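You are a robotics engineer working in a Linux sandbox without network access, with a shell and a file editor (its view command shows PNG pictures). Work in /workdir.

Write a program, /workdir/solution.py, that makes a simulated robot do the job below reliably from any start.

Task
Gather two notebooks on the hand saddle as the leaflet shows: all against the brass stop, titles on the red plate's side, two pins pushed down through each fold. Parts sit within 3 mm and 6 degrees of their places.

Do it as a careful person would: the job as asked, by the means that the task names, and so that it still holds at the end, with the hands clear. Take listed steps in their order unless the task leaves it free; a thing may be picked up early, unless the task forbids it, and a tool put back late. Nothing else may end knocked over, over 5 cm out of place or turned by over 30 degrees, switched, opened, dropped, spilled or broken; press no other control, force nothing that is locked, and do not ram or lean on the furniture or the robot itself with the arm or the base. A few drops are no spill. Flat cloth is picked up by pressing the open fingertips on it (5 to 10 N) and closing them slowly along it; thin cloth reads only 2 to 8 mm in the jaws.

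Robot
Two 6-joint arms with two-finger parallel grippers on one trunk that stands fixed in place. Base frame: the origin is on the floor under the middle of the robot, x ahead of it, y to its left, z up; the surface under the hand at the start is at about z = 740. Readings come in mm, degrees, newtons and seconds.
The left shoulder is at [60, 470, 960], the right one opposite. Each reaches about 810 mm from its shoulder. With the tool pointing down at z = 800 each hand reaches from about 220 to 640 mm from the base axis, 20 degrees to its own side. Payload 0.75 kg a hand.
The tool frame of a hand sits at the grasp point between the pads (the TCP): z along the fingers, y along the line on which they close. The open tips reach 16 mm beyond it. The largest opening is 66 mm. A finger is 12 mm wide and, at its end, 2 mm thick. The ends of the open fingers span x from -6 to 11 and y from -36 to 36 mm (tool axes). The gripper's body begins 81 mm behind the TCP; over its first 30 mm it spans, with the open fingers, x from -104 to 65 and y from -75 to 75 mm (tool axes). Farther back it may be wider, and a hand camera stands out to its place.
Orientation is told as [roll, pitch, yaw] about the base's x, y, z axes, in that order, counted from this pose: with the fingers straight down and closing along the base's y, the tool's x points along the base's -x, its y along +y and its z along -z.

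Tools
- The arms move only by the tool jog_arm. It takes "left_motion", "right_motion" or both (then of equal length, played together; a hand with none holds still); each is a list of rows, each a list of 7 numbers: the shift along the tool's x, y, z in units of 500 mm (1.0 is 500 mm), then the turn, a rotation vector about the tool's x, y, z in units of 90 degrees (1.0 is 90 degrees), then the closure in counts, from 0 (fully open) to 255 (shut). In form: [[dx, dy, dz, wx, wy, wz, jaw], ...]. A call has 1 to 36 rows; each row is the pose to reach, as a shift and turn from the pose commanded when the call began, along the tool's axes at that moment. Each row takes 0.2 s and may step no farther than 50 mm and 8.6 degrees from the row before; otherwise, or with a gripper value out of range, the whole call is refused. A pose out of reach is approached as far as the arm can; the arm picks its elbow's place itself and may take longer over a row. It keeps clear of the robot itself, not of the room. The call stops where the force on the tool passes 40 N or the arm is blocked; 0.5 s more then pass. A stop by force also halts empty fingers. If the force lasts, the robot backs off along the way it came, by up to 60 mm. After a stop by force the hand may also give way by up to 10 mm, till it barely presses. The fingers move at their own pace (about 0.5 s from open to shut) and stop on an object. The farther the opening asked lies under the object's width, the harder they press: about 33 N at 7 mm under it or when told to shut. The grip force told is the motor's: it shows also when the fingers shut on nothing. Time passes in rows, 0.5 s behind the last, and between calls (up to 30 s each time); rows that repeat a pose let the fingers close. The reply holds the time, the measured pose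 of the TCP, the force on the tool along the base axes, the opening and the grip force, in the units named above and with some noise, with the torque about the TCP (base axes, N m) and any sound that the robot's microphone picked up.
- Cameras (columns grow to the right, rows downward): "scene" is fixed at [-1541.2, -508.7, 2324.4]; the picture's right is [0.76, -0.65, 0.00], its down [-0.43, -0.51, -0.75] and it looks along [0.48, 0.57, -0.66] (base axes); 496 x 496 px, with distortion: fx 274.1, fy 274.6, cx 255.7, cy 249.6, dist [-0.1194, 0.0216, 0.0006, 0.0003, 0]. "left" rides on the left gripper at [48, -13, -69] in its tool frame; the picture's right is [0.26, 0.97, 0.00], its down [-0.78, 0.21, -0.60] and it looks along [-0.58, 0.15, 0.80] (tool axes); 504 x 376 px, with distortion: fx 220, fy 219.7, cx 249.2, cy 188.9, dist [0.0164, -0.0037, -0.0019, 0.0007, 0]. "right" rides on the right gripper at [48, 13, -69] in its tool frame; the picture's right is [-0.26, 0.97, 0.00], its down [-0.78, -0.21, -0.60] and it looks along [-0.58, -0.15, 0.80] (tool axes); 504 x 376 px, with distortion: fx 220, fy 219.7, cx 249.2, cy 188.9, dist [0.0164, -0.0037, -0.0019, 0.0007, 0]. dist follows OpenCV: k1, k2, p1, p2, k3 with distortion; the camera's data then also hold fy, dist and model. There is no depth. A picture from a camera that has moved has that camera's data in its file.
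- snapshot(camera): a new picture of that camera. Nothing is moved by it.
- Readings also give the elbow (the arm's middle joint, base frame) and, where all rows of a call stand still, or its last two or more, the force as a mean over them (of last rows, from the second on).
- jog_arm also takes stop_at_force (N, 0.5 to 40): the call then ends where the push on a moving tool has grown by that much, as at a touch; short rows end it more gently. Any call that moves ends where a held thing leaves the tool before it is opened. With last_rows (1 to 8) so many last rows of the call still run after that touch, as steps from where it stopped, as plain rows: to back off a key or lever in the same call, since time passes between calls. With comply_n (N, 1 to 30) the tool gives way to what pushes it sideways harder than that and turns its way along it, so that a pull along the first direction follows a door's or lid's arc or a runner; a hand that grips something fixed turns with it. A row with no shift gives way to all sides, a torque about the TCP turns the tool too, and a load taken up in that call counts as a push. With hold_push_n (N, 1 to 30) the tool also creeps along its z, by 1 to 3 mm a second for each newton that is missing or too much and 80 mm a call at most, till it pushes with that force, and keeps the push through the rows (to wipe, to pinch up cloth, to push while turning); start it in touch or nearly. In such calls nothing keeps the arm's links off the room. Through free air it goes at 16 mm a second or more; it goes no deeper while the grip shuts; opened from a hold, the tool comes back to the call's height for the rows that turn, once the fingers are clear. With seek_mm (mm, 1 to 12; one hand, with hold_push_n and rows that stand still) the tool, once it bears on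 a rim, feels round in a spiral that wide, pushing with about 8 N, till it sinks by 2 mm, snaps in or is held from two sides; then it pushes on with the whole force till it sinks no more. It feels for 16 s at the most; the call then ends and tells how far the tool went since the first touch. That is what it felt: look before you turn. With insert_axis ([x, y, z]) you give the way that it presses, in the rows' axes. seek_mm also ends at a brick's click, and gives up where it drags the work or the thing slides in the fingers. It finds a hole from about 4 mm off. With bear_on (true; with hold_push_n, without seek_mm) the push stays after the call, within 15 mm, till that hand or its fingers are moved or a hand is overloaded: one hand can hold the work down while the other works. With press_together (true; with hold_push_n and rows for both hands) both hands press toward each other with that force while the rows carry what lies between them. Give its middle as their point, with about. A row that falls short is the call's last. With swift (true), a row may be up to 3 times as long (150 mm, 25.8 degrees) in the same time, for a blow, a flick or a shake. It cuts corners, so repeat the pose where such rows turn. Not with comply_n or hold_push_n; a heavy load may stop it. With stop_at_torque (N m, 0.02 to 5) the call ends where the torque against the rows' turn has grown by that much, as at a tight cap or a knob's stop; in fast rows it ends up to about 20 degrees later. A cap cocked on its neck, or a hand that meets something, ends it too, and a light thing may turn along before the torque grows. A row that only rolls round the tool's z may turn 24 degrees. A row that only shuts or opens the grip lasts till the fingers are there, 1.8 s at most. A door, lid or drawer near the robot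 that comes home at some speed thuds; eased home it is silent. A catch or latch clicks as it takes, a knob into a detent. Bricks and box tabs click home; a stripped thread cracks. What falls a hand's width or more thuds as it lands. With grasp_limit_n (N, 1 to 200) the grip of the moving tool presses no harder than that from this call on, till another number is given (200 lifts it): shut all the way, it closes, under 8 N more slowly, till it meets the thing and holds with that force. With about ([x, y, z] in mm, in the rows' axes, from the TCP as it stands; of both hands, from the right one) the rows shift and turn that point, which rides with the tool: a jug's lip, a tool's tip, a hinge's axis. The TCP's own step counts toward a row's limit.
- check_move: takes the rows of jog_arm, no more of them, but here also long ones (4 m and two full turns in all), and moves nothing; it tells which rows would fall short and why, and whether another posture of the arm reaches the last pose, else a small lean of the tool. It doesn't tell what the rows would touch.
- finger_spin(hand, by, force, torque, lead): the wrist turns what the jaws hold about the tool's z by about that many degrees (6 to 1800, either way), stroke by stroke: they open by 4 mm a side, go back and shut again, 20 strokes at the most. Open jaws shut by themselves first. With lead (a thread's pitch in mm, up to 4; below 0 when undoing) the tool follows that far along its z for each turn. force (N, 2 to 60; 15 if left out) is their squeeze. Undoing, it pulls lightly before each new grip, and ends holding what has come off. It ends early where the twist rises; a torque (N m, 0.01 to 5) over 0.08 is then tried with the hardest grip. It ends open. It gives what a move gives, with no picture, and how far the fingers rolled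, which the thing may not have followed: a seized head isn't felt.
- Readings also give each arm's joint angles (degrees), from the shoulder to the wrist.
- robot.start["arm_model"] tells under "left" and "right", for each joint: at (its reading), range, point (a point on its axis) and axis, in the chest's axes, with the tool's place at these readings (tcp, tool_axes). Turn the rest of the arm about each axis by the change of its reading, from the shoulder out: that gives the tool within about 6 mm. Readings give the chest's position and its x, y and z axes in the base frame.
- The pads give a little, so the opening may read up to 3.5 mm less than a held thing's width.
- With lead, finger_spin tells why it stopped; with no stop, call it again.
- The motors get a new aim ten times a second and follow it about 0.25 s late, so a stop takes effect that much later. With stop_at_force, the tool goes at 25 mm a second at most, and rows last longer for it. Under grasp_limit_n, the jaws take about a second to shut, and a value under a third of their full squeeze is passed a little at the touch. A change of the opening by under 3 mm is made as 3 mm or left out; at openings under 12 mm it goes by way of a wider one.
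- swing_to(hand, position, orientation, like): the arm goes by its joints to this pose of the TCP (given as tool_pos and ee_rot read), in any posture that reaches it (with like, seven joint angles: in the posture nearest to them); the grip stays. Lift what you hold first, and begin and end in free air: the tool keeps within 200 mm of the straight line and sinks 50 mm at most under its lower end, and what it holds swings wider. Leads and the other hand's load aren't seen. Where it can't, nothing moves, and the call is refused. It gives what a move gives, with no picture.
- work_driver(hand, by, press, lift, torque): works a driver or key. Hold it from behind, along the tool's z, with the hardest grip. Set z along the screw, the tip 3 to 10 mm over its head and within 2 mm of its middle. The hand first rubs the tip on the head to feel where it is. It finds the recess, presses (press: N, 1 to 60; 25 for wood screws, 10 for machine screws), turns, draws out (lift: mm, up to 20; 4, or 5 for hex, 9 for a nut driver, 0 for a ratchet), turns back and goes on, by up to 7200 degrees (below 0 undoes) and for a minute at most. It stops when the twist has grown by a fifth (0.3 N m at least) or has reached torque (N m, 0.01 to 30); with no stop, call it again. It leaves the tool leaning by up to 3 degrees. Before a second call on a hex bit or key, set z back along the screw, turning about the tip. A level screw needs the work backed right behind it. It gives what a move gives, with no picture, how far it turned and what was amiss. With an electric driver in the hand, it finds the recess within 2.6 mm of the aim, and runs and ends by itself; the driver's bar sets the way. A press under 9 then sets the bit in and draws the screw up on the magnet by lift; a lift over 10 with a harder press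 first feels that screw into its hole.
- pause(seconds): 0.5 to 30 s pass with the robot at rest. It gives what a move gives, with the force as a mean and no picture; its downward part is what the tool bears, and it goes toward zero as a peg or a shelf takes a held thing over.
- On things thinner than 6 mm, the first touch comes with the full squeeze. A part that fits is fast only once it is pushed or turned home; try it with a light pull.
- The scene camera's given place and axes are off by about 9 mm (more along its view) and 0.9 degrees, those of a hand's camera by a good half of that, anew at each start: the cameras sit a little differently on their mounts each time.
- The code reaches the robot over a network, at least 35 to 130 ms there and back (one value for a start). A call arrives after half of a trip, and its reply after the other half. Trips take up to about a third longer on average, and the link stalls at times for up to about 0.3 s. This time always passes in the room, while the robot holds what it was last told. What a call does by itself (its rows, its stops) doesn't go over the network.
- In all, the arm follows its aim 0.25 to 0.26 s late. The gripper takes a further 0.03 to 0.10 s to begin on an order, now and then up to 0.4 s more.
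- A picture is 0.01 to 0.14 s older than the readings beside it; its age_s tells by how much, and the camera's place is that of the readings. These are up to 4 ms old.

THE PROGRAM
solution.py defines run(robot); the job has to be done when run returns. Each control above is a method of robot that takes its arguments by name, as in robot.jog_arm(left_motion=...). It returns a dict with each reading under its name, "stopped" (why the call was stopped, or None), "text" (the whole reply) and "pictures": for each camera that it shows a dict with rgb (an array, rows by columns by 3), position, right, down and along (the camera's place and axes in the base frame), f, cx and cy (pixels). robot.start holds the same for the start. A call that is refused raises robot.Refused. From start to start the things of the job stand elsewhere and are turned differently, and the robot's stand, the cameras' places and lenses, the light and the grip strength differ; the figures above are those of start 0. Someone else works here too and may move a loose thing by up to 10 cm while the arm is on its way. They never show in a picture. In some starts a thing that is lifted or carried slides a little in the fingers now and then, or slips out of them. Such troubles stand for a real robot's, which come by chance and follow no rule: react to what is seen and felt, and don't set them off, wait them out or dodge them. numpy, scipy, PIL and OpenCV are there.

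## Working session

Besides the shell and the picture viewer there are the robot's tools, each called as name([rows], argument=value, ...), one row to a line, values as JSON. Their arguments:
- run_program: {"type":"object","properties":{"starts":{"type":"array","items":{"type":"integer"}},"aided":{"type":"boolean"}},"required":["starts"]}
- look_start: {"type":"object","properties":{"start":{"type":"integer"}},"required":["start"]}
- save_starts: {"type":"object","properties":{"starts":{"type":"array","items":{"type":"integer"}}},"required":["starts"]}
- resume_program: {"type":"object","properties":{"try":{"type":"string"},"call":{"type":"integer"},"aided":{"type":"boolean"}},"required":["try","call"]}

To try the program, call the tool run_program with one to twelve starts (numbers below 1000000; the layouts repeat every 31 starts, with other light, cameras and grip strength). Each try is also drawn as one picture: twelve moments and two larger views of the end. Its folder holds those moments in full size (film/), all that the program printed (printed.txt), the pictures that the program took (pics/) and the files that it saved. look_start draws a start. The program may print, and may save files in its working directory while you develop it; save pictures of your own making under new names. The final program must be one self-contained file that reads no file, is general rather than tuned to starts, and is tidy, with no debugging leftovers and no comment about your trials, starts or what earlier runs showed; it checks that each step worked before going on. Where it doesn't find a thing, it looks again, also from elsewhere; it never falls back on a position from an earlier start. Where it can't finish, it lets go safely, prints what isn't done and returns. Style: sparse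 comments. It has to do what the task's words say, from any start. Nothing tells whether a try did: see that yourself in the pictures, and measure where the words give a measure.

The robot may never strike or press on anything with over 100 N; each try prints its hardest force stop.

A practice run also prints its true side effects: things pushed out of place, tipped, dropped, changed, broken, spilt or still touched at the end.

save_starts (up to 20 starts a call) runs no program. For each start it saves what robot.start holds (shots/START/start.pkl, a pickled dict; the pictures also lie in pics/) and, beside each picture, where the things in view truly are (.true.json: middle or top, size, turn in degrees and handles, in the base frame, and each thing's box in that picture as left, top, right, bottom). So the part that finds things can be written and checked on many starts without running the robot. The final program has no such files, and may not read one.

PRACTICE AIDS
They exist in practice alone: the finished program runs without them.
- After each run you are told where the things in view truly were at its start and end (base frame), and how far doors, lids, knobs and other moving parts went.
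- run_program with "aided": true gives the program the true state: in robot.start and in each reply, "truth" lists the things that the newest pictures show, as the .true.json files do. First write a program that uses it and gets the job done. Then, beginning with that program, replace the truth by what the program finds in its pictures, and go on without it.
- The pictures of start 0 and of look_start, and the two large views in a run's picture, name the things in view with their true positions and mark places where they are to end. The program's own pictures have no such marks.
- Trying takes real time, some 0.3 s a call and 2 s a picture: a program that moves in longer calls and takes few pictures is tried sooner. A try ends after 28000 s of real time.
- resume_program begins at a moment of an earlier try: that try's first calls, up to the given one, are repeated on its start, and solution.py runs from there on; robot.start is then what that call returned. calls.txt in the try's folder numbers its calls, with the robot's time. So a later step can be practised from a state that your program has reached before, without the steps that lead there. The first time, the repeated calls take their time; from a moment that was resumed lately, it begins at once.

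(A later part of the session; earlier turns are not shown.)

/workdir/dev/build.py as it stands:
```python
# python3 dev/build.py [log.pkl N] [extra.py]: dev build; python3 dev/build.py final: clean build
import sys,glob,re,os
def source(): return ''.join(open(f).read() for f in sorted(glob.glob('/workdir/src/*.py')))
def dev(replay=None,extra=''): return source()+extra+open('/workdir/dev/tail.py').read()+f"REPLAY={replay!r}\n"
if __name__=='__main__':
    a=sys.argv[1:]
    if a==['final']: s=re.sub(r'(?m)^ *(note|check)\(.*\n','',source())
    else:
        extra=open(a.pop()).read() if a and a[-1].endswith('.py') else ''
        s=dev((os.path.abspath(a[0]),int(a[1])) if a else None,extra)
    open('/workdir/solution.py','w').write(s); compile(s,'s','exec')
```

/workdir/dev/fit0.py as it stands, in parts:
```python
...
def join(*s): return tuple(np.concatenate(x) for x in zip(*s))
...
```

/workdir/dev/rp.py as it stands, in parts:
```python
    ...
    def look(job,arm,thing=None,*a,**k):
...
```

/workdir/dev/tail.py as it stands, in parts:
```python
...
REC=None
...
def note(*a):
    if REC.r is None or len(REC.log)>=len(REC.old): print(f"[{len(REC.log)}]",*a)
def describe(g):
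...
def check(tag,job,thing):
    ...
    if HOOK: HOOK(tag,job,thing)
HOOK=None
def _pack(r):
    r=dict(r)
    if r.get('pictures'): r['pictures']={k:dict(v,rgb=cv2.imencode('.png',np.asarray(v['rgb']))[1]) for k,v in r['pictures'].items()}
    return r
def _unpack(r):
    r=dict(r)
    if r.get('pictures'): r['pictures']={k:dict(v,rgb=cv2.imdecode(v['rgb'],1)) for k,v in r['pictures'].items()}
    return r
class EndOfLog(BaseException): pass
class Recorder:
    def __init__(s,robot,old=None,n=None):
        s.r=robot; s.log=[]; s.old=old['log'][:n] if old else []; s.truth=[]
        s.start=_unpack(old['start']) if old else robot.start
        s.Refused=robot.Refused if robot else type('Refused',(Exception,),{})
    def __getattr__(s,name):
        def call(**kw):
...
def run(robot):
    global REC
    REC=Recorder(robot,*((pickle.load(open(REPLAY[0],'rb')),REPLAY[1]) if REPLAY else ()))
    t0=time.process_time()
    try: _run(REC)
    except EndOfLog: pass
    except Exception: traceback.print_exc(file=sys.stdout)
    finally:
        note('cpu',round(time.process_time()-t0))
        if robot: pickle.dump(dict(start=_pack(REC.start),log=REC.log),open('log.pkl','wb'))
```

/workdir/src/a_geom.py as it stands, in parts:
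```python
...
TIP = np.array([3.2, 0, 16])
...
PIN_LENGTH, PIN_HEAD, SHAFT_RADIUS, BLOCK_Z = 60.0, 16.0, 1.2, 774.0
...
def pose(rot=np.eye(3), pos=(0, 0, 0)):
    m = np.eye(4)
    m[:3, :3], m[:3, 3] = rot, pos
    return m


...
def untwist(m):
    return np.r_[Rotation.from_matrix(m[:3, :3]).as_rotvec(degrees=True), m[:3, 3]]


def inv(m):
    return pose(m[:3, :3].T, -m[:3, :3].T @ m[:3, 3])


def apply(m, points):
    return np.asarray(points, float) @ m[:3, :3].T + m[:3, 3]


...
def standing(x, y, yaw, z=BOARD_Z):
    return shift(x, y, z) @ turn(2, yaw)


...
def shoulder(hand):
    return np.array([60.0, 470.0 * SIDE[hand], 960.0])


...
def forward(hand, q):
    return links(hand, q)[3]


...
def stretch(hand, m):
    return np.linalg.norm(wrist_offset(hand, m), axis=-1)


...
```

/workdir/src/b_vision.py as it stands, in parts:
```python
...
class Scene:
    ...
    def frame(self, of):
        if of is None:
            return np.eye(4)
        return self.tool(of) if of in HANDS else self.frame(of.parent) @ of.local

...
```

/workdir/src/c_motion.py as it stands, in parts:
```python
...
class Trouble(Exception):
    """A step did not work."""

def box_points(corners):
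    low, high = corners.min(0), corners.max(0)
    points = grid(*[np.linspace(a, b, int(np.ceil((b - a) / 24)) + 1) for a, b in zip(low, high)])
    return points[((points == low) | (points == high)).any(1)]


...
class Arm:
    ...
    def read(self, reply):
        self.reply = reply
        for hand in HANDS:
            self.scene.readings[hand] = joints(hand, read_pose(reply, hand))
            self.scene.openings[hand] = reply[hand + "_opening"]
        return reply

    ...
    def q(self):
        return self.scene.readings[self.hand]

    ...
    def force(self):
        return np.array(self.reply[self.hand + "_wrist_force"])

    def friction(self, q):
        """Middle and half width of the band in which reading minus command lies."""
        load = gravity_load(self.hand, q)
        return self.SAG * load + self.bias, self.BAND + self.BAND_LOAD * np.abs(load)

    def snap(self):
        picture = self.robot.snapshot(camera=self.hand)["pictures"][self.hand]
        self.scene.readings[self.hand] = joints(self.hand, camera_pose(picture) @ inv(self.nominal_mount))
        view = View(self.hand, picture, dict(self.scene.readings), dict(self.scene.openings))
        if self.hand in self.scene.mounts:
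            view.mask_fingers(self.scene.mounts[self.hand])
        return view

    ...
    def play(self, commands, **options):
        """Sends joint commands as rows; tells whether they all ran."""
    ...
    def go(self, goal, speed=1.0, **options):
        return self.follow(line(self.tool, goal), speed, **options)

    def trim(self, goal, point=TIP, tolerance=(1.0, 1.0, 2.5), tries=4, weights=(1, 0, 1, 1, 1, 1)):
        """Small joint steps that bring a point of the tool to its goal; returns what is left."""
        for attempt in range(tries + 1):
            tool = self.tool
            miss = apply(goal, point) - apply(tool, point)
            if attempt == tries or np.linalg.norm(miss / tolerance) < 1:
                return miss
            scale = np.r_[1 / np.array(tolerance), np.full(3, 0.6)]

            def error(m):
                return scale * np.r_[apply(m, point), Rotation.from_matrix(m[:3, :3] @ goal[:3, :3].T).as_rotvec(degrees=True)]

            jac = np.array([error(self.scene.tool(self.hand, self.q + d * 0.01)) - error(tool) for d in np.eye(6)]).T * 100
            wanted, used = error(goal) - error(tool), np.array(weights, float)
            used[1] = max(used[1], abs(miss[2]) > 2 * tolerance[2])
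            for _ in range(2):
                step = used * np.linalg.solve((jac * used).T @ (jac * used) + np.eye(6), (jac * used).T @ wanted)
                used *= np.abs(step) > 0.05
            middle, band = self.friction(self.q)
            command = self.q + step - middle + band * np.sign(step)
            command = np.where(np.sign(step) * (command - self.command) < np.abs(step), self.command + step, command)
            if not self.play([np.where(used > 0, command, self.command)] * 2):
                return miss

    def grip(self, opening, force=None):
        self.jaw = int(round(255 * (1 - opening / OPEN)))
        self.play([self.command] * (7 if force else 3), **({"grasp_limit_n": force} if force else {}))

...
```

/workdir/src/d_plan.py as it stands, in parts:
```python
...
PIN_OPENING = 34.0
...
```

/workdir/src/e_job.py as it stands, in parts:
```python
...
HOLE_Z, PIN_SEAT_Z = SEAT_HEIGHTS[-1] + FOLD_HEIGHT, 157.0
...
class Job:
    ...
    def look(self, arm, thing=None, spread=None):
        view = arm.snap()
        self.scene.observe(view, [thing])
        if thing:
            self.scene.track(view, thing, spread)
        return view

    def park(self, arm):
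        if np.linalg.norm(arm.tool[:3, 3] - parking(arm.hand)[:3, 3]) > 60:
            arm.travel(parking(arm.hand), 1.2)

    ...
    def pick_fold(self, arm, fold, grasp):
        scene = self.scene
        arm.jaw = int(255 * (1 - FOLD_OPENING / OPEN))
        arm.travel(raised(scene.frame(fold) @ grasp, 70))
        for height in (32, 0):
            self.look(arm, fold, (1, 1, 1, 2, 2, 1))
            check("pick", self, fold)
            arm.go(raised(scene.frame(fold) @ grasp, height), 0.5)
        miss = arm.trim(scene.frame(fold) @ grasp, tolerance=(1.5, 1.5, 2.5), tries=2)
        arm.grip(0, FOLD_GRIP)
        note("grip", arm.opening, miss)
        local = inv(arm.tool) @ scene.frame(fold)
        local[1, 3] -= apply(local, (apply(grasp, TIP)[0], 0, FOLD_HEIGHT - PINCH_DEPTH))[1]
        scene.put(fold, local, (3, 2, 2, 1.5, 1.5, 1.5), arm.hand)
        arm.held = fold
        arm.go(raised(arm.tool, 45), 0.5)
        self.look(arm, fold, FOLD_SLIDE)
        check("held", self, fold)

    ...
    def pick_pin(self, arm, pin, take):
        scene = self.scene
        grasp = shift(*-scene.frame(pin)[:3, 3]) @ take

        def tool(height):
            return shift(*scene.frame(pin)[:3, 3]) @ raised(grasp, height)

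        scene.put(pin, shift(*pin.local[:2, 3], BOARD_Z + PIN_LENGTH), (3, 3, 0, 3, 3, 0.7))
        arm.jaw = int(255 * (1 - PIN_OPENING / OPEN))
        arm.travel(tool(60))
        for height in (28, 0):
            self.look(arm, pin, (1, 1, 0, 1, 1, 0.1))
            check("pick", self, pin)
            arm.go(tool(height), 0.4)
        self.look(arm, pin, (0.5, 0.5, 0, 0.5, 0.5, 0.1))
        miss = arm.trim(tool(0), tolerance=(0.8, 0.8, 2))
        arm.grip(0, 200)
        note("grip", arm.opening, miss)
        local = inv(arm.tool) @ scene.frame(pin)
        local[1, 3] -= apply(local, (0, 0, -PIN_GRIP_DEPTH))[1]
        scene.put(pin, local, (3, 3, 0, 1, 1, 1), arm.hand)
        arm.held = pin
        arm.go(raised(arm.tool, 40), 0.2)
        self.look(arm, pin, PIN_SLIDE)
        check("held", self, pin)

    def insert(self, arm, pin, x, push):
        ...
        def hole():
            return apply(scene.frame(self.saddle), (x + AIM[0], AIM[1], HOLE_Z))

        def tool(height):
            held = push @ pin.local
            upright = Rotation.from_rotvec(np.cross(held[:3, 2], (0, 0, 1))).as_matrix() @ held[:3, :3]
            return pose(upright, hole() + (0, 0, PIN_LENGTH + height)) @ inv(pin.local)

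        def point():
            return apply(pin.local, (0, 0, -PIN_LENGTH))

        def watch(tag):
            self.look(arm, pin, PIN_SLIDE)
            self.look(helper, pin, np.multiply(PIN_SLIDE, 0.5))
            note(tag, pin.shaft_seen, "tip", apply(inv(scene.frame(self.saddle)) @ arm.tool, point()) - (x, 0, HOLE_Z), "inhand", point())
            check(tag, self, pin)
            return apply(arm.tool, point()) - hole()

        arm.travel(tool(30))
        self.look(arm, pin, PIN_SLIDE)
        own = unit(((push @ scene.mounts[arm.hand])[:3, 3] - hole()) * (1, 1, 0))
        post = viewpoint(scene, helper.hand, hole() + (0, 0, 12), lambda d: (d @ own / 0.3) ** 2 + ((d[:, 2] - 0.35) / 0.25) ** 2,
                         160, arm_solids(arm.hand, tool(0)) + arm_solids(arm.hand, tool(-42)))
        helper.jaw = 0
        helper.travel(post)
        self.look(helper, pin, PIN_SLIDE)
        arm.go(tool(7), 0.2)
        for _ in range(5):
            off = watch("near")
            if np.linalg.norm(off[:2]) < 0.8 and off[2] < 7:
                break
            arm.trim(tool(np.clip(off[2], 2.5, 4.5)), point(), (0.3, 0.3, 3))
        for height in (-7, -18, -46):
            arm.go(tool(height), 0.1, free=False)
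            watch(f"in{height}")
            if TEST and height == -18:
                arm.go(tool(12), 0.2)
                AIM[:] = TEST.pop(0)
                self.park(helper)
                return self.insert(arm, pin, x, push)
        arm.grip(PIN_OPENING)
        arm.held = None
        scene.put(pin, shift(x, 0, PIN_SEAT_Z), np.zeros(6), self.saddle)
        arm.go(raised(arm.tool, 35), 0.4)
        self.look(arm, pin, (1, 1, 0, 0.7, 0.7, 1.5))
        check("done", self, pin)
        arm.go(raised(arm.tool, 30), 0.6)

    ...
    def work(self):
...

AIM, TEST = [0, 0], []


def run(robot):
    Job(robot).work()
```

```bash
cd /workdir; cat > /tmp/k.py <<'E'
import sys; sys.path[:0]=['.','dev']
from k2 import *
rng=np.random.default_rng(0); H='left'; P=np.array([26,0,57.])
def study(q0,lead,gain,centre,tol,used,desc_centre,N=400):
    m=forward(H,q0); Ji=np.linalg.inv(np.array([untwist(inv(m)@forward(H,q0+d*.01))*100 for d in np.eye(6)]).T)
    J=np.array([(apply(forward(H,q0+d*.01),P)-apply(m,P))*100 for d in np.eye(6)]).T
    B=np.array([.19,1.0,.3,.14,.27,.15]); res=[]; its=[]; low=[]
    for _ in range(N):
        band=B*np.exp(rng.normal(0,.2,6)); mid=rng.normal(0,.08,6); q=rng.normal(0,.25,6)*[1,.3,1,1,1,1]; c=q+band*rng.choice([-1,1],6); c[1]=q[1]+band[1]; c-=mid
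        def send(c):
            nonlocal q
            a=c+Ji[:,:3]@rng.normal(0,.14,3)+mid; q=np.clip(q,a-band,a+band)
        for it in range(12):
            e=-J@q+np.r_[rng.normal(0,.3,2),0]
            if np.linalg.norm(e[:2])<tol and it: break
            W=np.array([1/.3,1/.3,1/2]); u=np.array(used,float)
            for _ in range(2):
                A=(J*W[:,None])*u; s=u*np.linalg.solve(A.T@A+np.eye(6),A.T@(e*W)); u*=np.abs(s)>.04
            s=s*gain*u
            if lead is None: c=c+s
            else:
                c=np.where(u>0,q+s+lead*B*np.sign(s),q if centre else c); c[1]=q[1]+.5*B[1]
            send(c)
            if centre==2: c=q*0+np.where(u>0,c-lead*B*np.sign(s),c); send(c)
        its.append(it); low.append((J@q)[2])
        if desc_centre: c=q.copy()
        c[1]=q[1]+B[1]+.9; send(c); d=q.copy(); d[1]=0; res.append(np.abs((J@d)[:2]).max())
    res=np.array(res); return f"it{np.mean(its):.1f} z{np.std(low):.1f} p50 {np.median(res):.2f} p90 {np.percentile(res,90):.2f} >1.7:{np.mean(res>1.7):.3f}"
for q0 in (np.array([44,35.3,60,-4.4,58,2.5]),np.array([40,48,42,-4,38,2.5])):
  print(stretch(H,forward(H,q0)))
  for used in ((1,0,1,1,1,0),(1,0,0,0,1,0),(0,0,0,1,1,0)):
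    for lead,gain,centre in ((None,1,0),(1,1,0),(1,1,1),(.7,.8,1),(1,1,2)):
        print(used,lead,gain,centre,'|',study(q0,lead,gain,centre,.8,used,0),'|',study(q0,lead,gain,centre,.8,used,1))
E
python3 /tmp/k.py | sed 's/0\.\([0-9]\)/.\1/g; s/  */ /g'
```

```text
551.8054821920656
(1, 0, 1, 1, 1, 0) None 1 0 | it4.0 z.9 p50 .62 p90 1.23 >1.7:.033 | it3.6 z.8 p50 .59 p90 1.09 >1.7:.013
(1, 0, 1, 1, 1, 0) 1 1 0 | it2.9 z.9 p50 .70 p90 1.49 >1.7:.048 | it3.0 z.9 p50 .59 p90 1.24 >1.7:.028
(1, 0, 1, 1, 1, 0) 1 1 1 | it3.1 z.8 p50 .73 p90 1.47 >1.7:.055 | it3.1 z.8 p50 .63 p90 1.19 >1.7:.015
(1, 0, 1, 1, 1, 0) .7 .8 1 | it4.7 z.8 p50 .70 p90 1.34 >1.7:.043 | it4.2 z.9 p50 .71 p90 1.47 >1.7:.060
(1, 0, 1, 1, 1, 0) 1 1 2 | it3.0 z.8 p50 .62 p90 1.18 >1.7:.015 | it3.2 z.8 p50 .68 p90 1.30 >1.7:.022
(1, 0, 0, 0, 1, 0) None 1 0 | it3.5 z1.9 p50 .62 p90 1.27 >1.7:.043 | it3.4 z1.9 p50 .60 p90 1.09 >1.7:.015
(1, 0, 0, 0, 1, 0) 1 1 0 | it3.3 z1.8 p50 .62 p90 1.51 >1.7:.068 | it3.3 z1.9 p50 .56 p90 1.21 >1.7:.033
(1, 0, 0, 0, 1, 0) 1 1 1 | it3.3 z1.8 p50 .70 p90 1.49 >1.7:.062 | it3.3 z1.7 p50 .64 p90 1.30 >1.7:.030
(1, 0, 0, 0, 1, 0) .7 .8 1 | it4.8 z1.9 p50 .69 p90 1.53 >1.7:.083 | it4.6 z1.8 p50 .73 p90 1.64 >1.7:.087
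(1, 0, 0, 0, 1, 0) 1 1 2 | it3.2 z1.9 p50 .58 p90 1.21 >1.7:.022 | it3.3 z1.9 p50 .64 p90 1.35 >1.7:.052
(0, 0, 0, 1, 1, 0) None 1 0 | it3.2 z1.9 p50 .64 p90 1.43 >1.7:.058 | it3.1 z1.8 p50 .57 p90 1.27 >1.7:.015
(0, 0, 0, 1, 1, 0) 1 1 0 | it2.2 z1.9 p50 .65 p90 1.37 >1.7:.050 | it2.4 z1.8 p50 .58 p90 1.15 >1.7:.013
(0, 0, 0, 1, 1, 0) 1 1 1 | it2.9 z1.6 p50 .74 p90 1.56 >1.7:.075 | it2.9 z1.6 p50 .59 p90 1.15 >1.7:.018
(0, 0, 0, 1, 1, 0) .7 .8 1 | it2.9 z1.5 p50 .55 p90 1.02 >1.7:.007 | it3.1 z1.7 p50 .60 p90 1.17 >1.7:.013
(0, 0, 0, 1, 1, 0) 1 1 2 | it2.4 z1.8 p50 .50 p90 .97 >1.7:.010 | it2.3 z1.7 p50 .58 p90 1.14 >1.7:.020
584.140657420054
(1, 0, 1, 1, 1, 0) None 1 0 | it3.2 z1.2 p50 .60 p90 1.38 >1.7:.048 | it3.3 z1.2 p50 .62 p90 1.20 >1.7:.022
(1, 0, 1, 1, 1, 0) 1 1 0 | it3.2 z1.3 p50 .70 p90 1.44 >1.7:.055 | it3.3 z1.2 p50 .67 p90 1.28 >1.7:.035
(1, 0, 1, 1, 1, 0) 1 1 1 | it3.5 z1.2 p50 .73 p90 1.39 >1.7:.048 | it3.2 z1.2 p50 .63 p90 1.35 >1.7:.045
(1, 0, 1, 1, 1, 0) .7 .8 1 | it4.4 z1.2 p50 .74 p90 1.58 >1.7:.065 | it4.4 z1.1 p50 .70 p90 1.69 >1.7:.098
(1, 0, 1, 1, 1, 0) 1 1 2 | it3.3 z1.1 p50 .61 p90 1.35 >1.7:.040 | it3.3 z1.2 p50 .66 p90 1.31 >1.7:.050
(1, 0, 0, 0, 1, 0) None 1 0 | it3.2 z2.3 p50 .62 p90 1.25 >1.7:.043 | it3.3 z2.2 p50 .57 p90 1.18 >1.7:.018
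(1, 0, 0, 0, 1, 0) 1 1 0 | it3.1 z2.1 p50 .69 p90 1.54 >1.7:.072 | it3.5 z2.1 p50 .63 p90 1.30 >1.7:.048
(1, 0, 0, 0, 1, 0) 1 1 1 | it3.4 z2.0 p50 .75 p90 1.42 >1.7:.055 | it3.5 z2.0 p50 .67 p90 1.50 >1.7:.058
(1, 0, 0, 0, 1, 0) .7 .8 1 | it4.6 z2.3 p50 .80 p90 1.71 >1.7:.105 | it4.8 z2.2 p50 .73 p90 1.96 >1.7:.135
(1, 0, 0, 0, 1, 0) 1 1 2 | it3.3 z2.4 p50 .64 p90 1.42 >1.7:.045 | it3.5 z2.5 p50 .67 p90 1.36 >1.7:.045
(0, 0, 0, 1, 1, 0) None 1 0 | it2.7 z2.3 p50 .66 p90 1.41 >1.7:.065 | it2.6 z2.0 p50 .61 p90 1.18 >1.7:.022
(0, 0, 0, 1, 1, 0) 1 1 0 | it2.2 z2.1 p50 .69 p90 1.42 >1.7:.040 | it2.1 z2.2 p50 .60 p90 1.18 >1.7:.015
(0, 0, 0, 1, 1, 0) 1 1 1 | it2.7 z1.8 p50 .74 p90 1.42 >1.7:.065 | it2.7 z1.9 p50 .61 p90 1.23 >1.7:.025
(0, 0, 0, 1, 1, 0) .7 .8 1 | it2.7 z2.2 p50 .65 p90 1.18 >1.7:.018 | it2.8 z2.1 p50 .64 p90 1.32 >1.7:.025
(0, 0, 0, 1, 1, 0) 1 1 2 | it2.1 z2.0 p50 .50 p90 1.12 >1.7:.015 | it2.2 z2.0 p50 .57 p90 1.16 >1.7:.020
```

```bash
cd /workdir; python3 - <<'E'
p='src/c_motion.py'; s=open(p).read()
old=s[s.index("    def trim("):s.index("    def grip(")]
new='''    def step(self, change, moved):
        """Turns the joints by small angles and leaves the command in the middle of their friction."""
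        target = self.q + change
        middle, band = self.friction(target)
        done = self.play([target - middle + band * np.sign(change)] * 3 + [target - middle])
        self.bias += np.where(moved & done, 0.3 * np.clip(self.q - target, -0.5, 0.5), 0)
        return done

    def trim(self, goal, point=TIP, tolerance=(1.0, 1.0, 2.5), tries=4):
        """Small joint steps that bring a point of the tool to its goal; returns what is left."""
        scale = np.r_[1.6 / np.array(tolerance), np.full(3, 0.6)]

        def error(m):
            return scale * np.r_[apply(m, point), Rotation.from_matrix(m[:3, :3] @ goal[:3, :3].T).as_rotvec(degrees=True)]

        for attempt in range(tries + 1):
            tool = self.tool
            miss = apply(goal, point) - apply(tool, point)
            if attempt == tries or np.linalg.norm(miss / tolerance) < 1:
                break
            jac = np.array([error(self.scene.tool(self.hand, self.q + d * 0.01)) - error(tool) for d in np.eye(6)]).T * 100
            wanted, used = error(goal) - error(tool), np.array([1, abs(miss[2]) > 1.3 * tolerance[2], 1, 1, 1, 1], float)
            for _ in range(2):
                change = used * np.linalg.solve((jac * used).T @ (jac * used) + np.eye(6), (jac * used).T @ wanted)
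                used *= np.abs(change) > 0.04
            if not self.step(change * used, np.arange(6) != 1):
                break
            note("   trim", miss)
        return miss

    def sink(self, depth):
        """Lowers the tool by the shoulder alone, the steadiest way to go straight down at the shoulder's height."""
        lever = np.linalg.norm((self.tool[:3, 3] - shoulder(self.hand))[:2])
        middle, band = self.friction(self.q)
        command = self.q - middle
        command[1] += band[1] + np.degrees(depth / lever)
        return self.play([command] * 2)

'''
s=s.replace(old,new)
open(p,'w').write(s)
p='src/e_job.py'; s=open(p).read()
old=s[s.index("        arm.go(tool(7), 0.2)\n"):s.index("        arm.grip(PIN_OPENING)\n")]
new='''        for _ in range(TEST[0]):
            arm.go(tool(7), 0.2)
            for _ in range(4):
                off = watch("near")
                if np.linalg.norm(off[:2]) < 0.9 and 1 < off[2] < 9:
                    break
                arm.trim(tool(np.clip(off[2], 4, 6)), point(), (0.7, 0.7, 3), 5)
            arm.sink(off[2] + 11)
            off = watch("sunk")
            note("HIT" if off[2] < -7 and abs(off[1]) < 2.6 else "MISS")
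        for height in (-25, -46):
            arm.go(tool(height), 0.1, free=False)
            watch(f"in{height}")
'''
s=s.replace(old,new).replace("AIM, TEST = [0, 0], []","TEST = [1]").replace("(x + AIM[0], AIM[1], HOLE_Z)","(x, 0, HOLE_Z)").replace('''            check(tag, self, pin)
            return apply(arm.tool, point()) - hole()''','''            return apply(inv(scene.frame(self.saddle)) @ arm.tool, point()) - (x, 0, HOLE_Z)''').replace(''', "inhand", point())''',''', arm.force[2])''')
open(p,'w').write(s)
E
cat > dev/p1.py <<'E'

_f=Job.fasten
def fasten(self,x):
    if x==-39: [self.park(a) for a in self.arms.values()]; self.look(self.arms['left']); TEST[0]=4
    _f(self,x)
Job.fasten=fasten
E
python3 dev/build.py runs/011_start0/log.pkl 202 dev/p1.py; OMP_NUM_THREADS=1 python3 dev/rp.py runs/011_start0/log.pkl 2>&1 | cut -c1-170 | tail -3; grep -n "def is_trim" -A2 dev/tail.py
```

```text
[201] left purple sup0.91/68 S0.91/143 est[74.2  0.2 95.7] rpy[-0.1  0.1  0.0] true[75.0 -0.3 96.0] y0 t0
[201] pin plan -39.0 left 0.1 along-16 across-20 off-39 cam-1
[202] cpu 21
44:            def is_trim(n,kw):
45-                r=kw.get('left_motion') or kw.get('right_motion'); return n=='jog_arm' and len(r)==2 and r[0]==r[1]
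46-            def key(n,kw):
```

```bash
cd /workdir; sed -i "s/len(r)==2 and r\[0\]==r\[1\]/len(r) in(2,4) and np.allclose(r[0],r[1])/" dev/tail.py; python3 dev/build.py runs/011_start0/log.pkl 202 dev/p1.py;  OMP_NUM_THREADS=1 python3 dev/rp.py runs/011_start0/log.pkl 2>&1 | cut -c1-170 | tail -3
```

```text
[201] left purple sup0.91/68 S0.91/143 est[74.2  0.2 95.7] rpy[-0.1  0.1  0.0] true[75.0 -0.3 96.0] y0 t0
[201] pin plan -39.0 left 0.1 along-16 across-20 off-39 cam-1
[202] cpu 21
```

resume_program(try="011_start0", call=202, aided=true)

```text
start 0: the program ran to its end; ended at 711 s after 325 calls; force stops 0; side effects: none; picture: runs/019_start0/film.png
truly, at the start (base frame, mm): gathering saddle middle [511.0, 14.0, 824.0], turned -89.0 degrees; white folded section middle [342.0, 332.0, 795.0], turned -89.0 degrees; white folded section middle [601.0, -355.0, 795.0], turned -39.0 degrees; yellow folded section middle [341.0, -108.0, 795.0], turned 42.0 degrees; yellow folded section middle [594.0, 333.0, 795.0], turned 75.0 degrees; blue folded section middle [447.0, 303.0, 795.0], turned -89.0 degrees; blue folded section middle [350.0, -308.0, 795.0], turned -89.0 degrees; teal folded cover middle [344.0, 162.0, 795.0], turned -89.0 degrees; purple folded cover middle [455.0, -277.0, 795.0], turned -89.0 degrees; red register pin middle [324.0, 35.0, 782.0], turned -89.0 degrees; red register pin middle [325.0, -15.0, 782.0], turned -89.0 degrees; red register pin middle [379.0, 36.0, 782.0], turned -89.0 degrees; red register pin middle [380.0, -14.0, 782.0], turned -89.0 degrees; gathering board middle [451.0, 13.0, 757.0], turned -89.0 degrees
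truly, at the end (base frame, mm): gathering saddle middle [511.0, 14.0, 824.0], turned -89.0 degrees; white folded section middle [512.0, -60.0, 836.0], turned 91.0 degrees; yellow folded section middle [512.0, -60.0, 840.0], turned -89.0 degrees; blue folded section middle [512.0, -60.0, 844.0], turned -89.0 degrees; teal folded cover middle [510.0, 88.0, 848.0], turned -89.0 degrees; purple folded cover middle [512.0, -61.0, 848.0], turned -89.0 degrees; red register pin middle [512.0, -25.0, 879.0], turned -110.0 degrees; red register pin middle [513.0, -95.0, 879.0], turned -109.0 degrees; address label middle [519.0, 705.0, 816.0], turned -90.0 degrees
6] near 6 tip [0.8 0.7 7.1] -1.0
[417]    trim [-0.8  0.8 -1.1]
[418]    trim [ 1.2 -1.2  1.8]
[419]    trim [-0.6  0.5 -0.5]
[421] near 6 tip [ 0.6 -0.0  5.9] 0.4
[424] sunk 5 tip [ -0.9  -2.1 -13.0] -0.8
[424] HIT
[427] near 6 tip [ 0.3 -0.0  6.8] -1.2
[430] sunk 6 tip [ -0.9  -2.1 -12.1] 0.3
[430] HIT
[433] in-25 4 tip [  0.5  -0.1 -19.6] 1.6
[436] in-46 0 tip [  1.5   1.4 -42.6] 8.6
[439] done red sup1.00/24 S0.82/102 est[-107.9    1.0  126.1] rpy[ 0.7 -0.3 -0.0] true[-109.0    0.9  127.0] y21 t0
[440] pin plan 109.0 right 0.0 along13 across-16 off109 cam+1
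[443] pick red sup1.00/20 S0.75/177 est[ -24.5 -130.7   29.2] rpy[ 3.8 -3.2 89.4] true[ -24.3 -131.6   30.0] y0 t4
[445] pick red sup1.00/25 S0.77/161 est[ -24.6 -130.5   29.2] rpy[ 3.9 -3.5 89.4] true[ -24.3 -131.6   30.0] y0 t4
[448] grip 11.5 [0.2 0.0 0.5]
[450] held red sup1.00/16 S0.74/145 est[ -25.1 -131.2   69.2] rpy[ 4.7 -4.1 89.5] true[ -24.3 -131.6   70.0] y0 t4 F[ 1.4  1.6 -4.1] o11.5
[457] near 10 tip [-0.7  0.4  8.5] 0.5
[460] sunk 8 tip [  0.7  -1.6 -12.0] -1.6
[460] HIT
[463] near 10 tip [-1.4 -0.2  7.8] 0.4
[464]    trim [ 0.2 -1.4 -1.8]
[465]    trim [-0.2  0.3  3.5]
[466]    trim [1.0 0.6 3.5]
[467]    trim [0.9 0.9 0.9]
[468]    trim [-0.6 -1.2 -1.5]
[470] near 10 tip [ 1.0 -1.4  5.5] -2.4
[471]    trim [ 1.4  1.0 -0.0]
[473] near 10 tip [-0.0 -0.2  6.5] -1.4
[476] sunk 10 tip [ 1.4 -1.5 -7.7] 0.5
[476] HIT
[479] near 10 tip [0.4 0.5 9.7] -3.9
[480]    trim [-0.6  0.4 -3.7]
[481]    trim [-0.2 -1.0 -1.2]
[483] near 10 tip [ 0.0 -0.9  6.8] -2.9
[484]    trim [ 0.9  0.1 -0.8]
[486] near 10 tip [-0.3 -0.5  8.4] -2.5
[489] sunk 10 tip [ 0.9 -1.6 -8.7] 0.8
[489] HIT
[492] near 10 tip [-1.6  0.1  8.5] 0.1
[493]    trim [-0.1 -1.6 -2.5]
[494]    trim [-0.7 -0.4  0.3]
[495]    trim [-0.7 -0.5  0.1]
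[496]    trim [1.3 0.7 0.2]
[498] near 10 tip [-0.9 -0.5  6.7] 0.5
[499]    trim [ 0.5 -0.8 -0.7]
[500]    trim [-1.1 -0.1 -0.5]
[501]    trim [1.2 0.0 0.0]
[502]    trim [-0.5 -1.1 -0.8]
[503]    trim [0.1 1.7 1.1]
[505] near 10 tip [-3.2  1.6  9.9] 1.2
[506]    trim [-1.5 -3.2 -3.9]
[507]    trim [ 1.2  0.9 -0.0]
[508]    trim [-0.7 -0.5 -0.4]
[509]    trim [1.9 2.5 2.4]
[510]    trim [-0.9 -0.4  0.4]
[512] near 10 tip [-0.5  0.4  6.4] 0.0
[515] sunk 9 tip [  1.5  -1.4 -10.5] -1.7
[515] HIT
[518] in-25 6 tip [ -0.3  -0.3 -19.6] 0.9
[521] in-46 0 tip [ -0.8   0.3 -41.9] 4.0
[524] done red sup1.00/24 S0.82/120 est[108.3   0.5 126.6] rpy[0.4 0.2 0.0] true[109.0   0.1 127.0] y-20 t0
[527] cpu 49
```

```bash
cd /workdir; python3 - <<'E'
import re
o='';last=''
for l in open('runs/019_start0/printed.txt'):
    l=re.sub(r' +',' ',l).replace('[ ','[').replace('0.','.')
    if ' trim' in l: o+='t'
    elif ' near' in l: o+='n'; last=l.split('tip')[1].split(']')[0]+']'
    elif ' sunk' in l: print(o,last,'->',l.split('tip')[1].strip()); o=''
    elif any(k in l for k in('plan','done','STOP','Err','grip')): print(l.strip()[:130])
E
```

```text
[203] pin plan -39.0 left .1 along-16 across-20 off-39 cam-1
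[210] grip 11.7 [.4 .3 -.0]
ntttttntntttttnttt  [.7 -.6 7.3] -> [.1 -.2 -11.2] .9
ntttttntttttntttn  [.7 -.4 8.1] -> [-.6 -.9 -1.7] -1.3
ntttttn  [.7 .5 8.7] -> [-.4 -1.0 -14.4] -.6
n  [.4 -.2 6.8] -> [-1.3 -1.1 -14.7] .3
[295] done red sup1.00/26 S.73/71 est[-38.3 .5 126.6] rpy[.5 -.1 .0] true[-39.0 .7 127.0] y21 t1
[296] pin plan 39.0 right .3 along16 across-20 off39 cam+1
[306] grip 11.5 [-.5 -.0 -.1]
ttnttttnttn  [-.5 -.7 6.5] -> [1.2 -1.7 -1.0] .0
n  [-.3 -.5 6.2] -> [.8 -1.6 -7.3] 2.4
nttn  [-.7 -.3 8.6] -> [.8 -1.8 -9.4] .2
ntttn  [-.6 -.3 7.7] -> [1.0 -1.9 -1.2] .2
[364] done red sup1.00/25 S.86/70 est[38.1 1.2 127.3] rpy[.7 .3 .0] true[39.0 .3 127.0] y-21 t2
[365] pin plan -109.0 left .0 along-13 across-16 off-109 cam-1
[375] grip 11.5 [.2 .3 -1.1]
ttnttn  [.8 -.1 6.7] -> [-.4 -1.8 -12.8] -.8
nttttn  [.6 .3 6.2] -> [-.5 -1.5 -11.7] -.9
ntttttntntttn  [.6 -.0 5.9] -> [-.9 -2.1 -13.0] -.8
n  [.3 -.0 6.8] -> [-.9 -2.1 -12.1] .3
[439] done red sup1.00/24 S.82/102 est[-107.9 1.0 126.1] rpy[.7 -.3 -.0] true[-109.0 .9 127.0] y21 t0
[440] pin plan 109.0 right .0 along13 across-16 off109 cam+1
[448] grip 11.5 [.2 .0 .5]
n  [-.7 .4 8.5] -> [.7 -1.6 -12.0] -1.6
ntttttntn  [-.0 -.2 6.5] -> [1.4 -1.5 -7.7] .5
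nttntn  [-.3 -.5 8.4] -> [.9 -1.6 -8.7] .8
nttttntttttntttttn  [-.5 .4 6.4] -> [1.5 -1.4 -1.5] -1.7
[524] done red sup1.00/24 S.82/120 est[108.3 .5 126.6] rpy[.4 .2 .0] true[109.0 .1 127.0] y-20 t0
```

```bash
cd /workdir; python3 - <<'E'
p='src/e_job.py'; s=open(p).read()
old=s[s.index("        for _ in range(TEST[0]):"):s.index("        arm.grip(PIN_OPENING)\n")]
new='''        for attempt in range(7):
            expect(attempt < 6, "a pin does not find its hole")
            arm.go(tool(7), 0.2)
            for _ in range(5):
                off = watch("near")
                height = np.clip(off[2], 4, 7)
                if np.linalg.norm(apply(tool(height), point()) - apply(arm.tool, point()) / (1, 1, 1)) < 99 and np.linalg.norm((apply(tool(height), point()) - apply(arm.tool, point())) / (1.1, 1.1, 3)) < 1:
                    break
                arm.trim(tool(height), point(), (0.85, 0.85, 3), 5)
            arm.sink(off[2] + 11)
            off = watch("sunk")
            if off[2] < -6 and abs(off[1]) < 2.9 and abs(off[0]) < 3.5:
                break
            note("MISS")
        for height in (-25, -47):
            arm.go(tool(height), 0.1, free=False)
        watch("in")
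'''.replace("np.linalg.norm(apply(tool(height), point()) - apply(arm.tool, point()) / (1, 1, 1)) < 99 and ","")
s=s.replace(old,new).replace("TEST = [1]\n\n\n","")
s=s.replace("            return pose(upright, hole() + (0, 0, PIN_LENGTH + height)) @ inv(pin.local)","""            out = hole() - shoulder(arm.hand)
            arc = max(height + 2, 0) * -out[2] * out * (1, 1, 0) / (out[:2] @ out[:2])
            return pose(upright, hole() + arc + (0, 0, PIN_LENGTH + height)) @ inv(pin.local)""")
s=s.replace('''            check("pick", self, fold)
''','''            check("pick", self, fold)
            expect(fold.support > 0.55, f"the {fold} is not where it was")
''')
s=s.replace('''            check("pick", self, pin)
''','''            check("pick", self, pin)
            expect(pin.support > 0.55, "a pin is not where it was")
''')
s=s.replace('''        note("grip", arm.opening, miss)
''','''        note("grip", arm.opening, miss)
        expect(8 < arm.opening < 27, "the grip missed")
''')
s=s.replace('''        view = arm.snap()
        self.scene.observe''','''        expect(not arm.held or arm.opening > 6, f"the {arm.held} slipped out")
        view = arm.snap()
        self.scene.observe''')
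s=s.replace("def run(robot):\n    Job(robot).work()","def run(robot):\n    Job(robot).work()")
open(p,'w').write(s)
p='src/c_motion.py'; s=open(p).read()
s=s.replace('''def box_points(''','''def expect(condition, trouble):
    if not condition:
        raise Trouble(trouble)


def box_points(''').replace('''            note("   trim", miss)\n''','')
open(p,'w').write(s)
p='dev/tail.py'; s=open(p).read()
s=s.replace('''    if REC.r is None or len(REC.log)>=len(REC.old): print(f"[{len(REC.log)}]",*a)''','''    if REC is None or REC.r is None: print(f"[{len(REC.log) if REC else ''}]",*a)
    elif len(REC.log)>=len(REC.old):
        with open('notes.txt','a') as f: print(f"[{len(REC.log)}]",*a,file=f)''')
s=s.replace('''    except Exception: traceback.print_exc(file=sys.stdout)
''','''    except Exception as e:
        note(traceback.format_exc()); print('EXC',len(REC.log),repr(e))
''')
s=s.replace('''        note('cpu',''','''        if robot and 'truth' in robot.start: REC.old=[]; REC.snapshot(camera='scene'); print(verdict(REC.truth))
        note('cpu',''')
s=s.replace("HOOK=None\n",'''HOOK=None
def verdict(T):
    S=[x for x in T if x['name'].endswith('saddle')]
    if not S: return 'no saddle'
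    B=inv(standing(*S[0]['centre'][:2],S[0]['yaw'])); good=0; bad=[]
    for x in T:
        c=apply(B,x['centre']); n=x['name']; dy=(x['yaw']-S[0]['yaw']+180)%360-180
        if n.endswith('register pin'): e=min(np.linalg.norm(c-(a,0,127)) for a in(-109,-39,39,109)); a=x['tilt']
        elif 'folded' in n:
            z=dict(white=84,yellow=88,blue=92).get(n.split()[0],96); xs=dict(teal=[-74],purple=[74]).get(n.split()[0],[-74,74])
            e=min(np.linalg.norm(c-(a,0,z)) for a in xs); a=max(x['tilt'],abs(dy if z==96 else (dy+90)%180-90))
        else: continue
        if e<2.4 and a<5: good+=1
        else: bad.append(f"{n.split()[0]}{c.round().astype(int)}a{a:.0f}")
    return f"GOOD {good} bad {' '.join(bad[:4])}"
''')
open(p,'w').write(s)
E
python3 dev/build.py
```

```text
(no output)
```

run_program(starts=[1,2,3,4,7,8], aided=true)

```text
start 1: the program ran to its end; ended at 54 s after 38 calls; force stops 0; side effects: section white is still touched; picture: runs/020_start1/film.png
truly, at the start (base frame, mm): gathering saddle middle [541.0, 4.0, 824.0], turned 105.0 degrees; white folded section middle [312.0, 288.0, 795.0], turned -80.0 degrees; white folded section middle [603.0, -272.0, 788.0], turned 71.0 degrees; yellow folded section middle [286.0, -140.0, 788.0], turned -92.0 degrees; yellow folded section middle [613.0, 280.0, 788.0], turned 70.0 degrees; blue folded section middle [441.0, 286.0, 795.0], turned -90.0 degrees; blue folded section middle [323.0, -347.0, 795.0], turned -54.0 degrees; teal folded cover middle [344.0, 112.0, 795.0], turned 9.0 degrees; purple folded cover middle [441.0, -312.0, 795.0], turned 88.0 degrees; red register pin middle [314.0, 21.0, 782.0], turned -90.0 degrees; red register pin middle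 [314.0, -29.0, 782.0], turned -90.0 degrees; red register pin middle [369.0, 21.0, 782.0], turned -90.0 degrees; red register pin middle [369.0, -29.0, 782.0], turned -90.0 degrees; gathering board middle [440.0, -4.0, 757.0], turned -90.0 degrees
truly, at the end (base frame, mm): gathering saddle middle [544.0, 4.0, 824.0], turned 105.0 degrees; white folded section middle [312.0, 288.0, 795.0], turned -80.0 degrees; white folded section middle [565.0, -72.0, 835.0], turned 105.0 degrees; yellow folded section middle [286.0, -140.0, 788.0], turned -92.0 degrees; yellow folded section middle [613.0, 280.0, 788.0], turned 70.0 degrees; blue folded section middle [441.0, 286.0, 795.0], turned -90.0 degrees; blue folded section middle [323.0, -347.0, 795.0], turned -54.0 degrees; teal folded cover middle [344.0, 112.0, 795.0], turned 9.0 degrees; purple folded cover middle [441.0, -312.0, 795.0], turned 88.0 degrees; red register pin middle [314.0, 21.0, 782.0], turned -90.0 degrees; red register pin middle [314.0, -29.0, 782.0], turned -90.0 degrees; red register pin middle [369.0, 21.0, 782.0], turned -90.0 degrees; red register pin middle [369.0, -29.0, 782.0], turned -90.0 degrees; gathering board middle [440.0, -4.0, 757.0], turned -90.0 degrees; gathering leaflet middle [794.0, -48.0, 873.0], turned -84.0 degrees; address label middle [519.0, 655.0, 816.0], turned -90.0 degrees
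truly, parts that move: brown mailer right inner wall turns from 90 (shut) to 0 (open) degrees: -0 at the start, -0 to -0 on the way, -0 at the end
EXC 37 Trouble('the white section slipped out')
GOOD 0 bad white[334 151  43]a5 white[-79  -1  83]a2 yellow[-72 286  36]a17 yellow[ 249 -138   36]a35

start 2: the program ran to its end; ended at 39 s after 27 calls; force stops 0; side effects: none; picture: runs/020_start2/film.png
truly, at the start (base frame, mm): gathering saddle middle [522.0, 53.0, 824.0], turned -85.0 degrees; white folded section middle [330.0, 357.0, 795.0], turned -85.0 degrees; white folded section middle [591.0, -233.0, 795.0], turned -85.0 degrees; yellow folded section middle [370.0, -111.0, 795.0], turned -85.0 degrees; yellow folded section middle [526.0, 378.0, 795.0], turned 88.0 degrees; blue folded section middle [437.0, 336.0, 795.0], turned -85.0 degrees; blue folded section middle [409.0, -350.0, 795.0], turned 95.0 degrees; teal folded cover middle [351.0, 164.0, 795.0], turned -179.0 degrees; purple folded cover middle [496.0, -216.0, 795.0], turned -99.0 degrees; red register pin middle [334.0, 60.0, 782.0], turned -85.0 degrees; red register pin middle [338.0, 11.0, 782.0], turned -85.0 degrees; red register pin middle [389.0, 65.0, 782.0], turned -85.0 degrees; red register pin middle [393.0, 15.0, 782.0], turned -85.0 degrees; gathering board middle [462.0, 47.0, 757.0], turned -85.0 degrees
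truly, at the end (base frame, mm): gathering saddle middle [522.0, 53.0, 824.0], turned -85.0 degrees; white folded section middle [330.0, 357.0, 795.0], turned -85.0 degrees; white folded section middle [591.0, -240.0, 795.0], turned -88.0 degrees; yellow folded section middle [370.0, -111.0, 795.0], turned -85.0 degrees; yellow folded section middle [526.0, 378.0, 795.0], turned 88.0 degrees; blue folded section middle [437.0, 336.0, 795.0], turned -85.0 degrees; blue folded section middle [409.0, -350.0, 795.0], turned 95.0 degrees; teal folded cover middle [351.0, 164.0, 795.0], turned -179.0 degrees; purple folded cover middle [496.0, -216.0, 795.0], turned -99.0 degrees; red register pin middle [334.0, 60.0, 782.0], turned -85.0 degrees; red register pin middle [338.0, 11.0, 782.0], turned -85.0 degrees; red register pin middle [389.0, 65.0, 782.0], turned -85.0 degrees; red register pin middle [393.0, 15.0, 782.0], turned -85.0 degrees; gathering leaflet middle [809.0, 13.0, 873.0], turned -94.0 degrees; gathering board middle [462.0, 47.0, 757.0], turned -85.0 degrees; address label middle [519.0, 705.0, 816.0], turned -90.0 degrees
EXC 26 Trouble('the white section slipped out')
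GOOD 0 bad white[-320 -165   43]a0 white[298  43  43]a3 yellow[ 150 -166   43]a0 yellow[-323   32   43]a7

start 3: the program crashed; ended at 43 s after 27 calls; force stops 0; side effects: none; picture: runs/020_start3/film.png
truly, at the start (base frame, mm): gathering saddle middle [505.0, -41.0, 824.0], turned -92.0 degrees; white folded section middle [343.0, 345.0, 795.0], turned -83.0 degrees; white folded section middle [609.0, -333.0, 788.0], turned 114.0 degrees; yellow folded section middle [357.0, -183.0, 795.0], turned -20.0 degrees; yellow folded section middle [615.0, 313.0, 788.0], turned -77.0 degrees; blue folded section middle [470.0, 301.0, 795.0], turned 59.0 degrees; blue folded section middle [331.0, -356.0, 795.0], turned -92.0 degrees; teal folded cover middle [371.0, 89.0, 795.0], turned 69.0 degrees; purple folded cover middle [437.0, -329.0, 795.0], turned -92.0 degrees; red register pin middle [320.0, -12.0, 782.0], turned -92.0 degrees; red register pin middle [318.0, -62.0, 782.0], turned -92.0 degrees; red register pin middle [375.0, -14.0, 782.0], turned -92.0 degrees; red register pin middle [373.0, -64.0, 782.0], turned -92.0 degrees; gathering board middle [445.0, -40.0, 757.0], turned -92.0 degrees
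truly, at the end (base frame, mm): gathering saddle middle [505.0, -41.0, 824.0], turned -92.0 degrees; white folded section middle [343.0, 345.0, 795.0], turned -83.0 degrees; white folded section middle [611.0, -332.0, 788.0], turned 115.0 degrees; yellow folded section middle [357.0, -183.0, 795.0], turned -20.0 degrees; yellow folded section middle [615.0, 313.0, 788.0], turned -77.0 degrees; blue folded section middle [470.0, 301.0, 795.0], turned 59.0 degrees; blue folded section middle [331.0, -356.0, 795.0], turned -92.0 degrees; teal folded cover middle [371.0, 89.0, 795.0], turned 69.0 degrees; purple folded cover middle [437.0, -329.0, 795.0], turned -92.0 degrees; red register pin middle [320.0, -12.0, 782.0], turned -92.0 degrees; red register pin middle [318.0, -62.0, 782.0], turned -92.0 degrees; red register pin middle [375.0, -14.0, 782.0], turned -92.0 degrees; red register pin middle [373.0, -64.0, 782.0], turned -92.0 degrees; gathering board middle [445.0, -40.0, 757.0], turned -92.0 degrees; brown mailer right inner wall middle [404.0, 694.0, 741.0], turned to -0.0 degrees (shut 90.0, open 0.0)
truly, parts that move: brown mailer right inner wall turns from 90 (shut) to 0 (open) degrees: -0 at the start, -0 to -0 on the way, -0 at the end
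EXC 26 Trouble('the white section slipped out')
Traceback (most recent call last):
  File "solution.py", line 1626, in run
    if robot and 'truth' in robot.start: REC.old=[]; REC.snapshot(camera='scene'); print(verdict(REC.truth))
                                                                                         ~~~~~~~^^^^^^^^^^^
  File "solution.py", line 1560, in verdict
    c=apply(B,x['centre']); n=x['name']; dy=(x['yaw']-S[0]['yaw']+180)%360-180
                                             ~^^^^^^^
KeyError: 'yaw'

start 4: the program ran to its end; ended at 40 s after 27 calls; force stops 0; side effects: none; picture: runs/020_start4/film.png
truly, at the start (base frame, mm): gathering saddle middle [497.0, -80.0, 824.0], turned -85.0 degrees; white folded section middle [342.0, 315.0, 795.0], turned -90.0 degrees; white folded section middle [615.0, -347.0, 794.0], turned 178.0 degrees; yellow folded section middle [325.0, -162.0, 795.0], turned -135.0 degrees; yellow folded section middle [595.0, 343.0, 795.0], turned 49.0 degrees; blue folded section middle [448.0, 335.0, 795.0], turned 113.0 degrees; blue folded section middle [340.0, -325.0, 795.0], turned -90.0 degrees; teal folded cover middle [370.0, 141.0, 795.0], turned -90.0 degrees; purple folded cover middle [461.0, -340.0, 795.0], turned -74.0 degrees; red register pin middle [320.0, 19.0, 782.0], turned -90.0 degrees; red register pin middle [320.0, -31.0, 782.0], turned -90.0 degrees; red register pin middle [375.0, 19.0, 782.0], turned -90.0 degrees; red register pin middle [375.0, -31.0, 782.0], turned -90.0 degrees; gathering board middle [446.0, -5.0, 757.0], turned -90.0 degrees
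truly, at the end (base frame, mm): gathering saddle middle [497.0, -80.0, 824.0], turned -85.0 degrees; white folded section middle [342.0, 315.0, 795.0], turned -90.0 degrees; white folded section middle [615.0, -345.0, 794.0], turned 178.0 degrees; yellow folded section middle [325.0, -162.0, 795.0], turned -135.0 degrees; yellow folded section middle [595.0, 343.0, 795.0], turned 49.0 degrees; blue folded section middle [448.0, 335.0, 795.0], turned 113.0 degrees; teal folded cover middle [370.0, 141.0, 795.0], turned -90.0 degrees; red register pin middle [320.0, 19.0, 782.0], turned -90.0 degrees; red register pin middle [320.0, -31.0, 782.0], turned -90.0 degrees; red register pin middle [375.0, 19.0, 782.0], turned -90.0 degrees; red register pin middle [375.0, -31.0, 782.0], turned -90.0 degrees; gathering board middle [446.0, -5.0, 757.0], turned -90.0 degrees; gathering leaflet middle [816.0, 43.0, 873.0], turned -94.0 degrees
EXC 26 Trouble('the white section slipped out')
GOOD 0 bad white[-407 -120   43]a5 white[274  94  42]a83 yellow[  67 -178   43]a50 yellow[-413  134   43]a46

start 7: the program ran to its end; ended at 565 s after 347 calls; force stops 0; side effects: none; picture: runs/020_start7/film.png
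truly, at the start (base frame, mm): gathering saddle middle [509.0, 23.0, 824.0], turned -92.0 degrees; white folded section middle [353.0, 393.0, 795.0], turned 99.0 degrees; white folded section middle [616.0, -261.0, 793.0], turned -20.0 degrees; yellow folded section middle [339.0, -120.0, 795.0], turned -92.0 degrees; yellow folded section middle [610.0, 363.0, 795.0], turned -24.0 degrees; blue folded section middle [461.0, 315.0, 795.0], turned -92.0 degrees; blue folded section middle [321.0, -361.0, 795.0], turned -93.0 degrees; teal folded cover middle [367.0, 168.0, 795.0], turned -12.0 degrees; purple folded cover middle [436.0, -304.0, 795.0], turned 91.0 degrees; red register pin middle [325.0, 54.0, 782.0], turned -92.0 degrees; red register pin middle [323.0, 4.0, 782.0], turned -92.0 degrees; red register pin middle [379.0, 52.0, 782.0], turned -92.0 degrees; red register pin middle [378.0, 2.0, 782.0], turned -92.0 degrees; gathering board middle [450.0, 25.0, 757.0], turned -92.0 degrees
truly, at the end (base frame, mm): gathering saddle middle [510.0, 23.0, 824.0], turned -92.0 degrees; white folded section middle [507.0, -52.0, 836.0], turned 88.0 degrees; yellow folded section middle [507.0, -51.0, 840.0], turned 88.0 degrees; blue folded section middle [507.0, -51.0, 844.0], turned 88.0 degrees; teal folded cover middle [513.0, 97.0, 848.0], turned -92.0 degrees; purple folded cover middle [507.0, -51.0, 848.0], turned -92.0 degrees; red register pin middle [508.0, -17.0, 879.0], turned -106.0 degrees; red register pin middle [506.0, -86.0, 879.0], turned -115.0 degrees; address label middle [519.0, 705.0, 816.0], turned -90.0 degrees
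truly, parts that move: brown mailer right inner wall turns from 90 (shut) to 0 (open) degrees: -0 at the start, -0 to -0 on the way, -0 at the end
GOOD 10 bad

start 8: the program ran to its end; ended at 564 s after 367 calls; force stops 0; side effects: none; picture: runs/020_start8/film.png
truly, at the start (base frame, mm): gathering saddle middle [560.0, 42.0, 824.0], turned -90.0 degrees; white folded section middle [395.0, 362.0, 795.0], turned -90.0 degrees; white folded section middle [649.0, -304.0, 795.0], turned 155.0 degrees; yellow folded section middle [395.0, -108.0, 795.0], turned -90.0 degrees; yellow folded section middle [641.0, 305.0, 788.0], turned 90.0 degrees; blue folded section middle [500.0, 332.0, 795.0], turned -90.0 degrees; blue folded section middle [370.0, -325.0, 795.0], turned 114.0 degrees; teal folded cover middle [395.0, 192.0, 795.0], turned -90.0 degrees; purple folded cover middle [493.0, -214.0, 795.0], turned 73.0 degrees; red register pin middle [374.0, 66.0, 782.0], turned -90.0 degrees; red register pin middle [374.0, 16.0, 782.0], turned -90.0 degrees; red register pin middle [429.0, 66.0, 782.0], turned -90.0 degrees; red register pin middle [429.0, 16.0, 782.0], turned -90.0 degrees; gathering board middle [500.0, 42.0, 757.0], turned -90.0 degrees
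truly, at the end (base frame, mm): gathering saddle middle [561.0, 42.0, 824.0], turned -90.0 degrees; white folded section middle [561.0, -33.0, 836.0], turned -90.0 degrees; yellow folded section middle [561.0, -32.0, 840.0], turned -90.0 degrees; blue folded section middle [561.0, -32.0, 844.0], turned -90.0 degrees; teal folded cover middle [561.0, 116.0, 848.0], turned -90.0 degrees; purple folded cover middle [561.0, -32.0, 848.0], turned -90.0 degrees; red register pin middle [573.0, 71.0, 908.0], turned -104.0 degrees; red register pin middle [561.0, -67.0, 879.0], turned -111.0 degrees; red register pin middle [560.0, 3.0, 879.0], turned -117.0 degrees; address label middle [569.0, 655.0, 816.0], turned -90.0 degrees
truly, parts that move: brown mailer right inner wall turns from 90 (shut) to 0 (open) degrees: -0 at the start, -0 to -0 on the way, -0 at the end
GOOD 9 bad yellow[-83   0  88]a0 red[-29  12 156]a39
```

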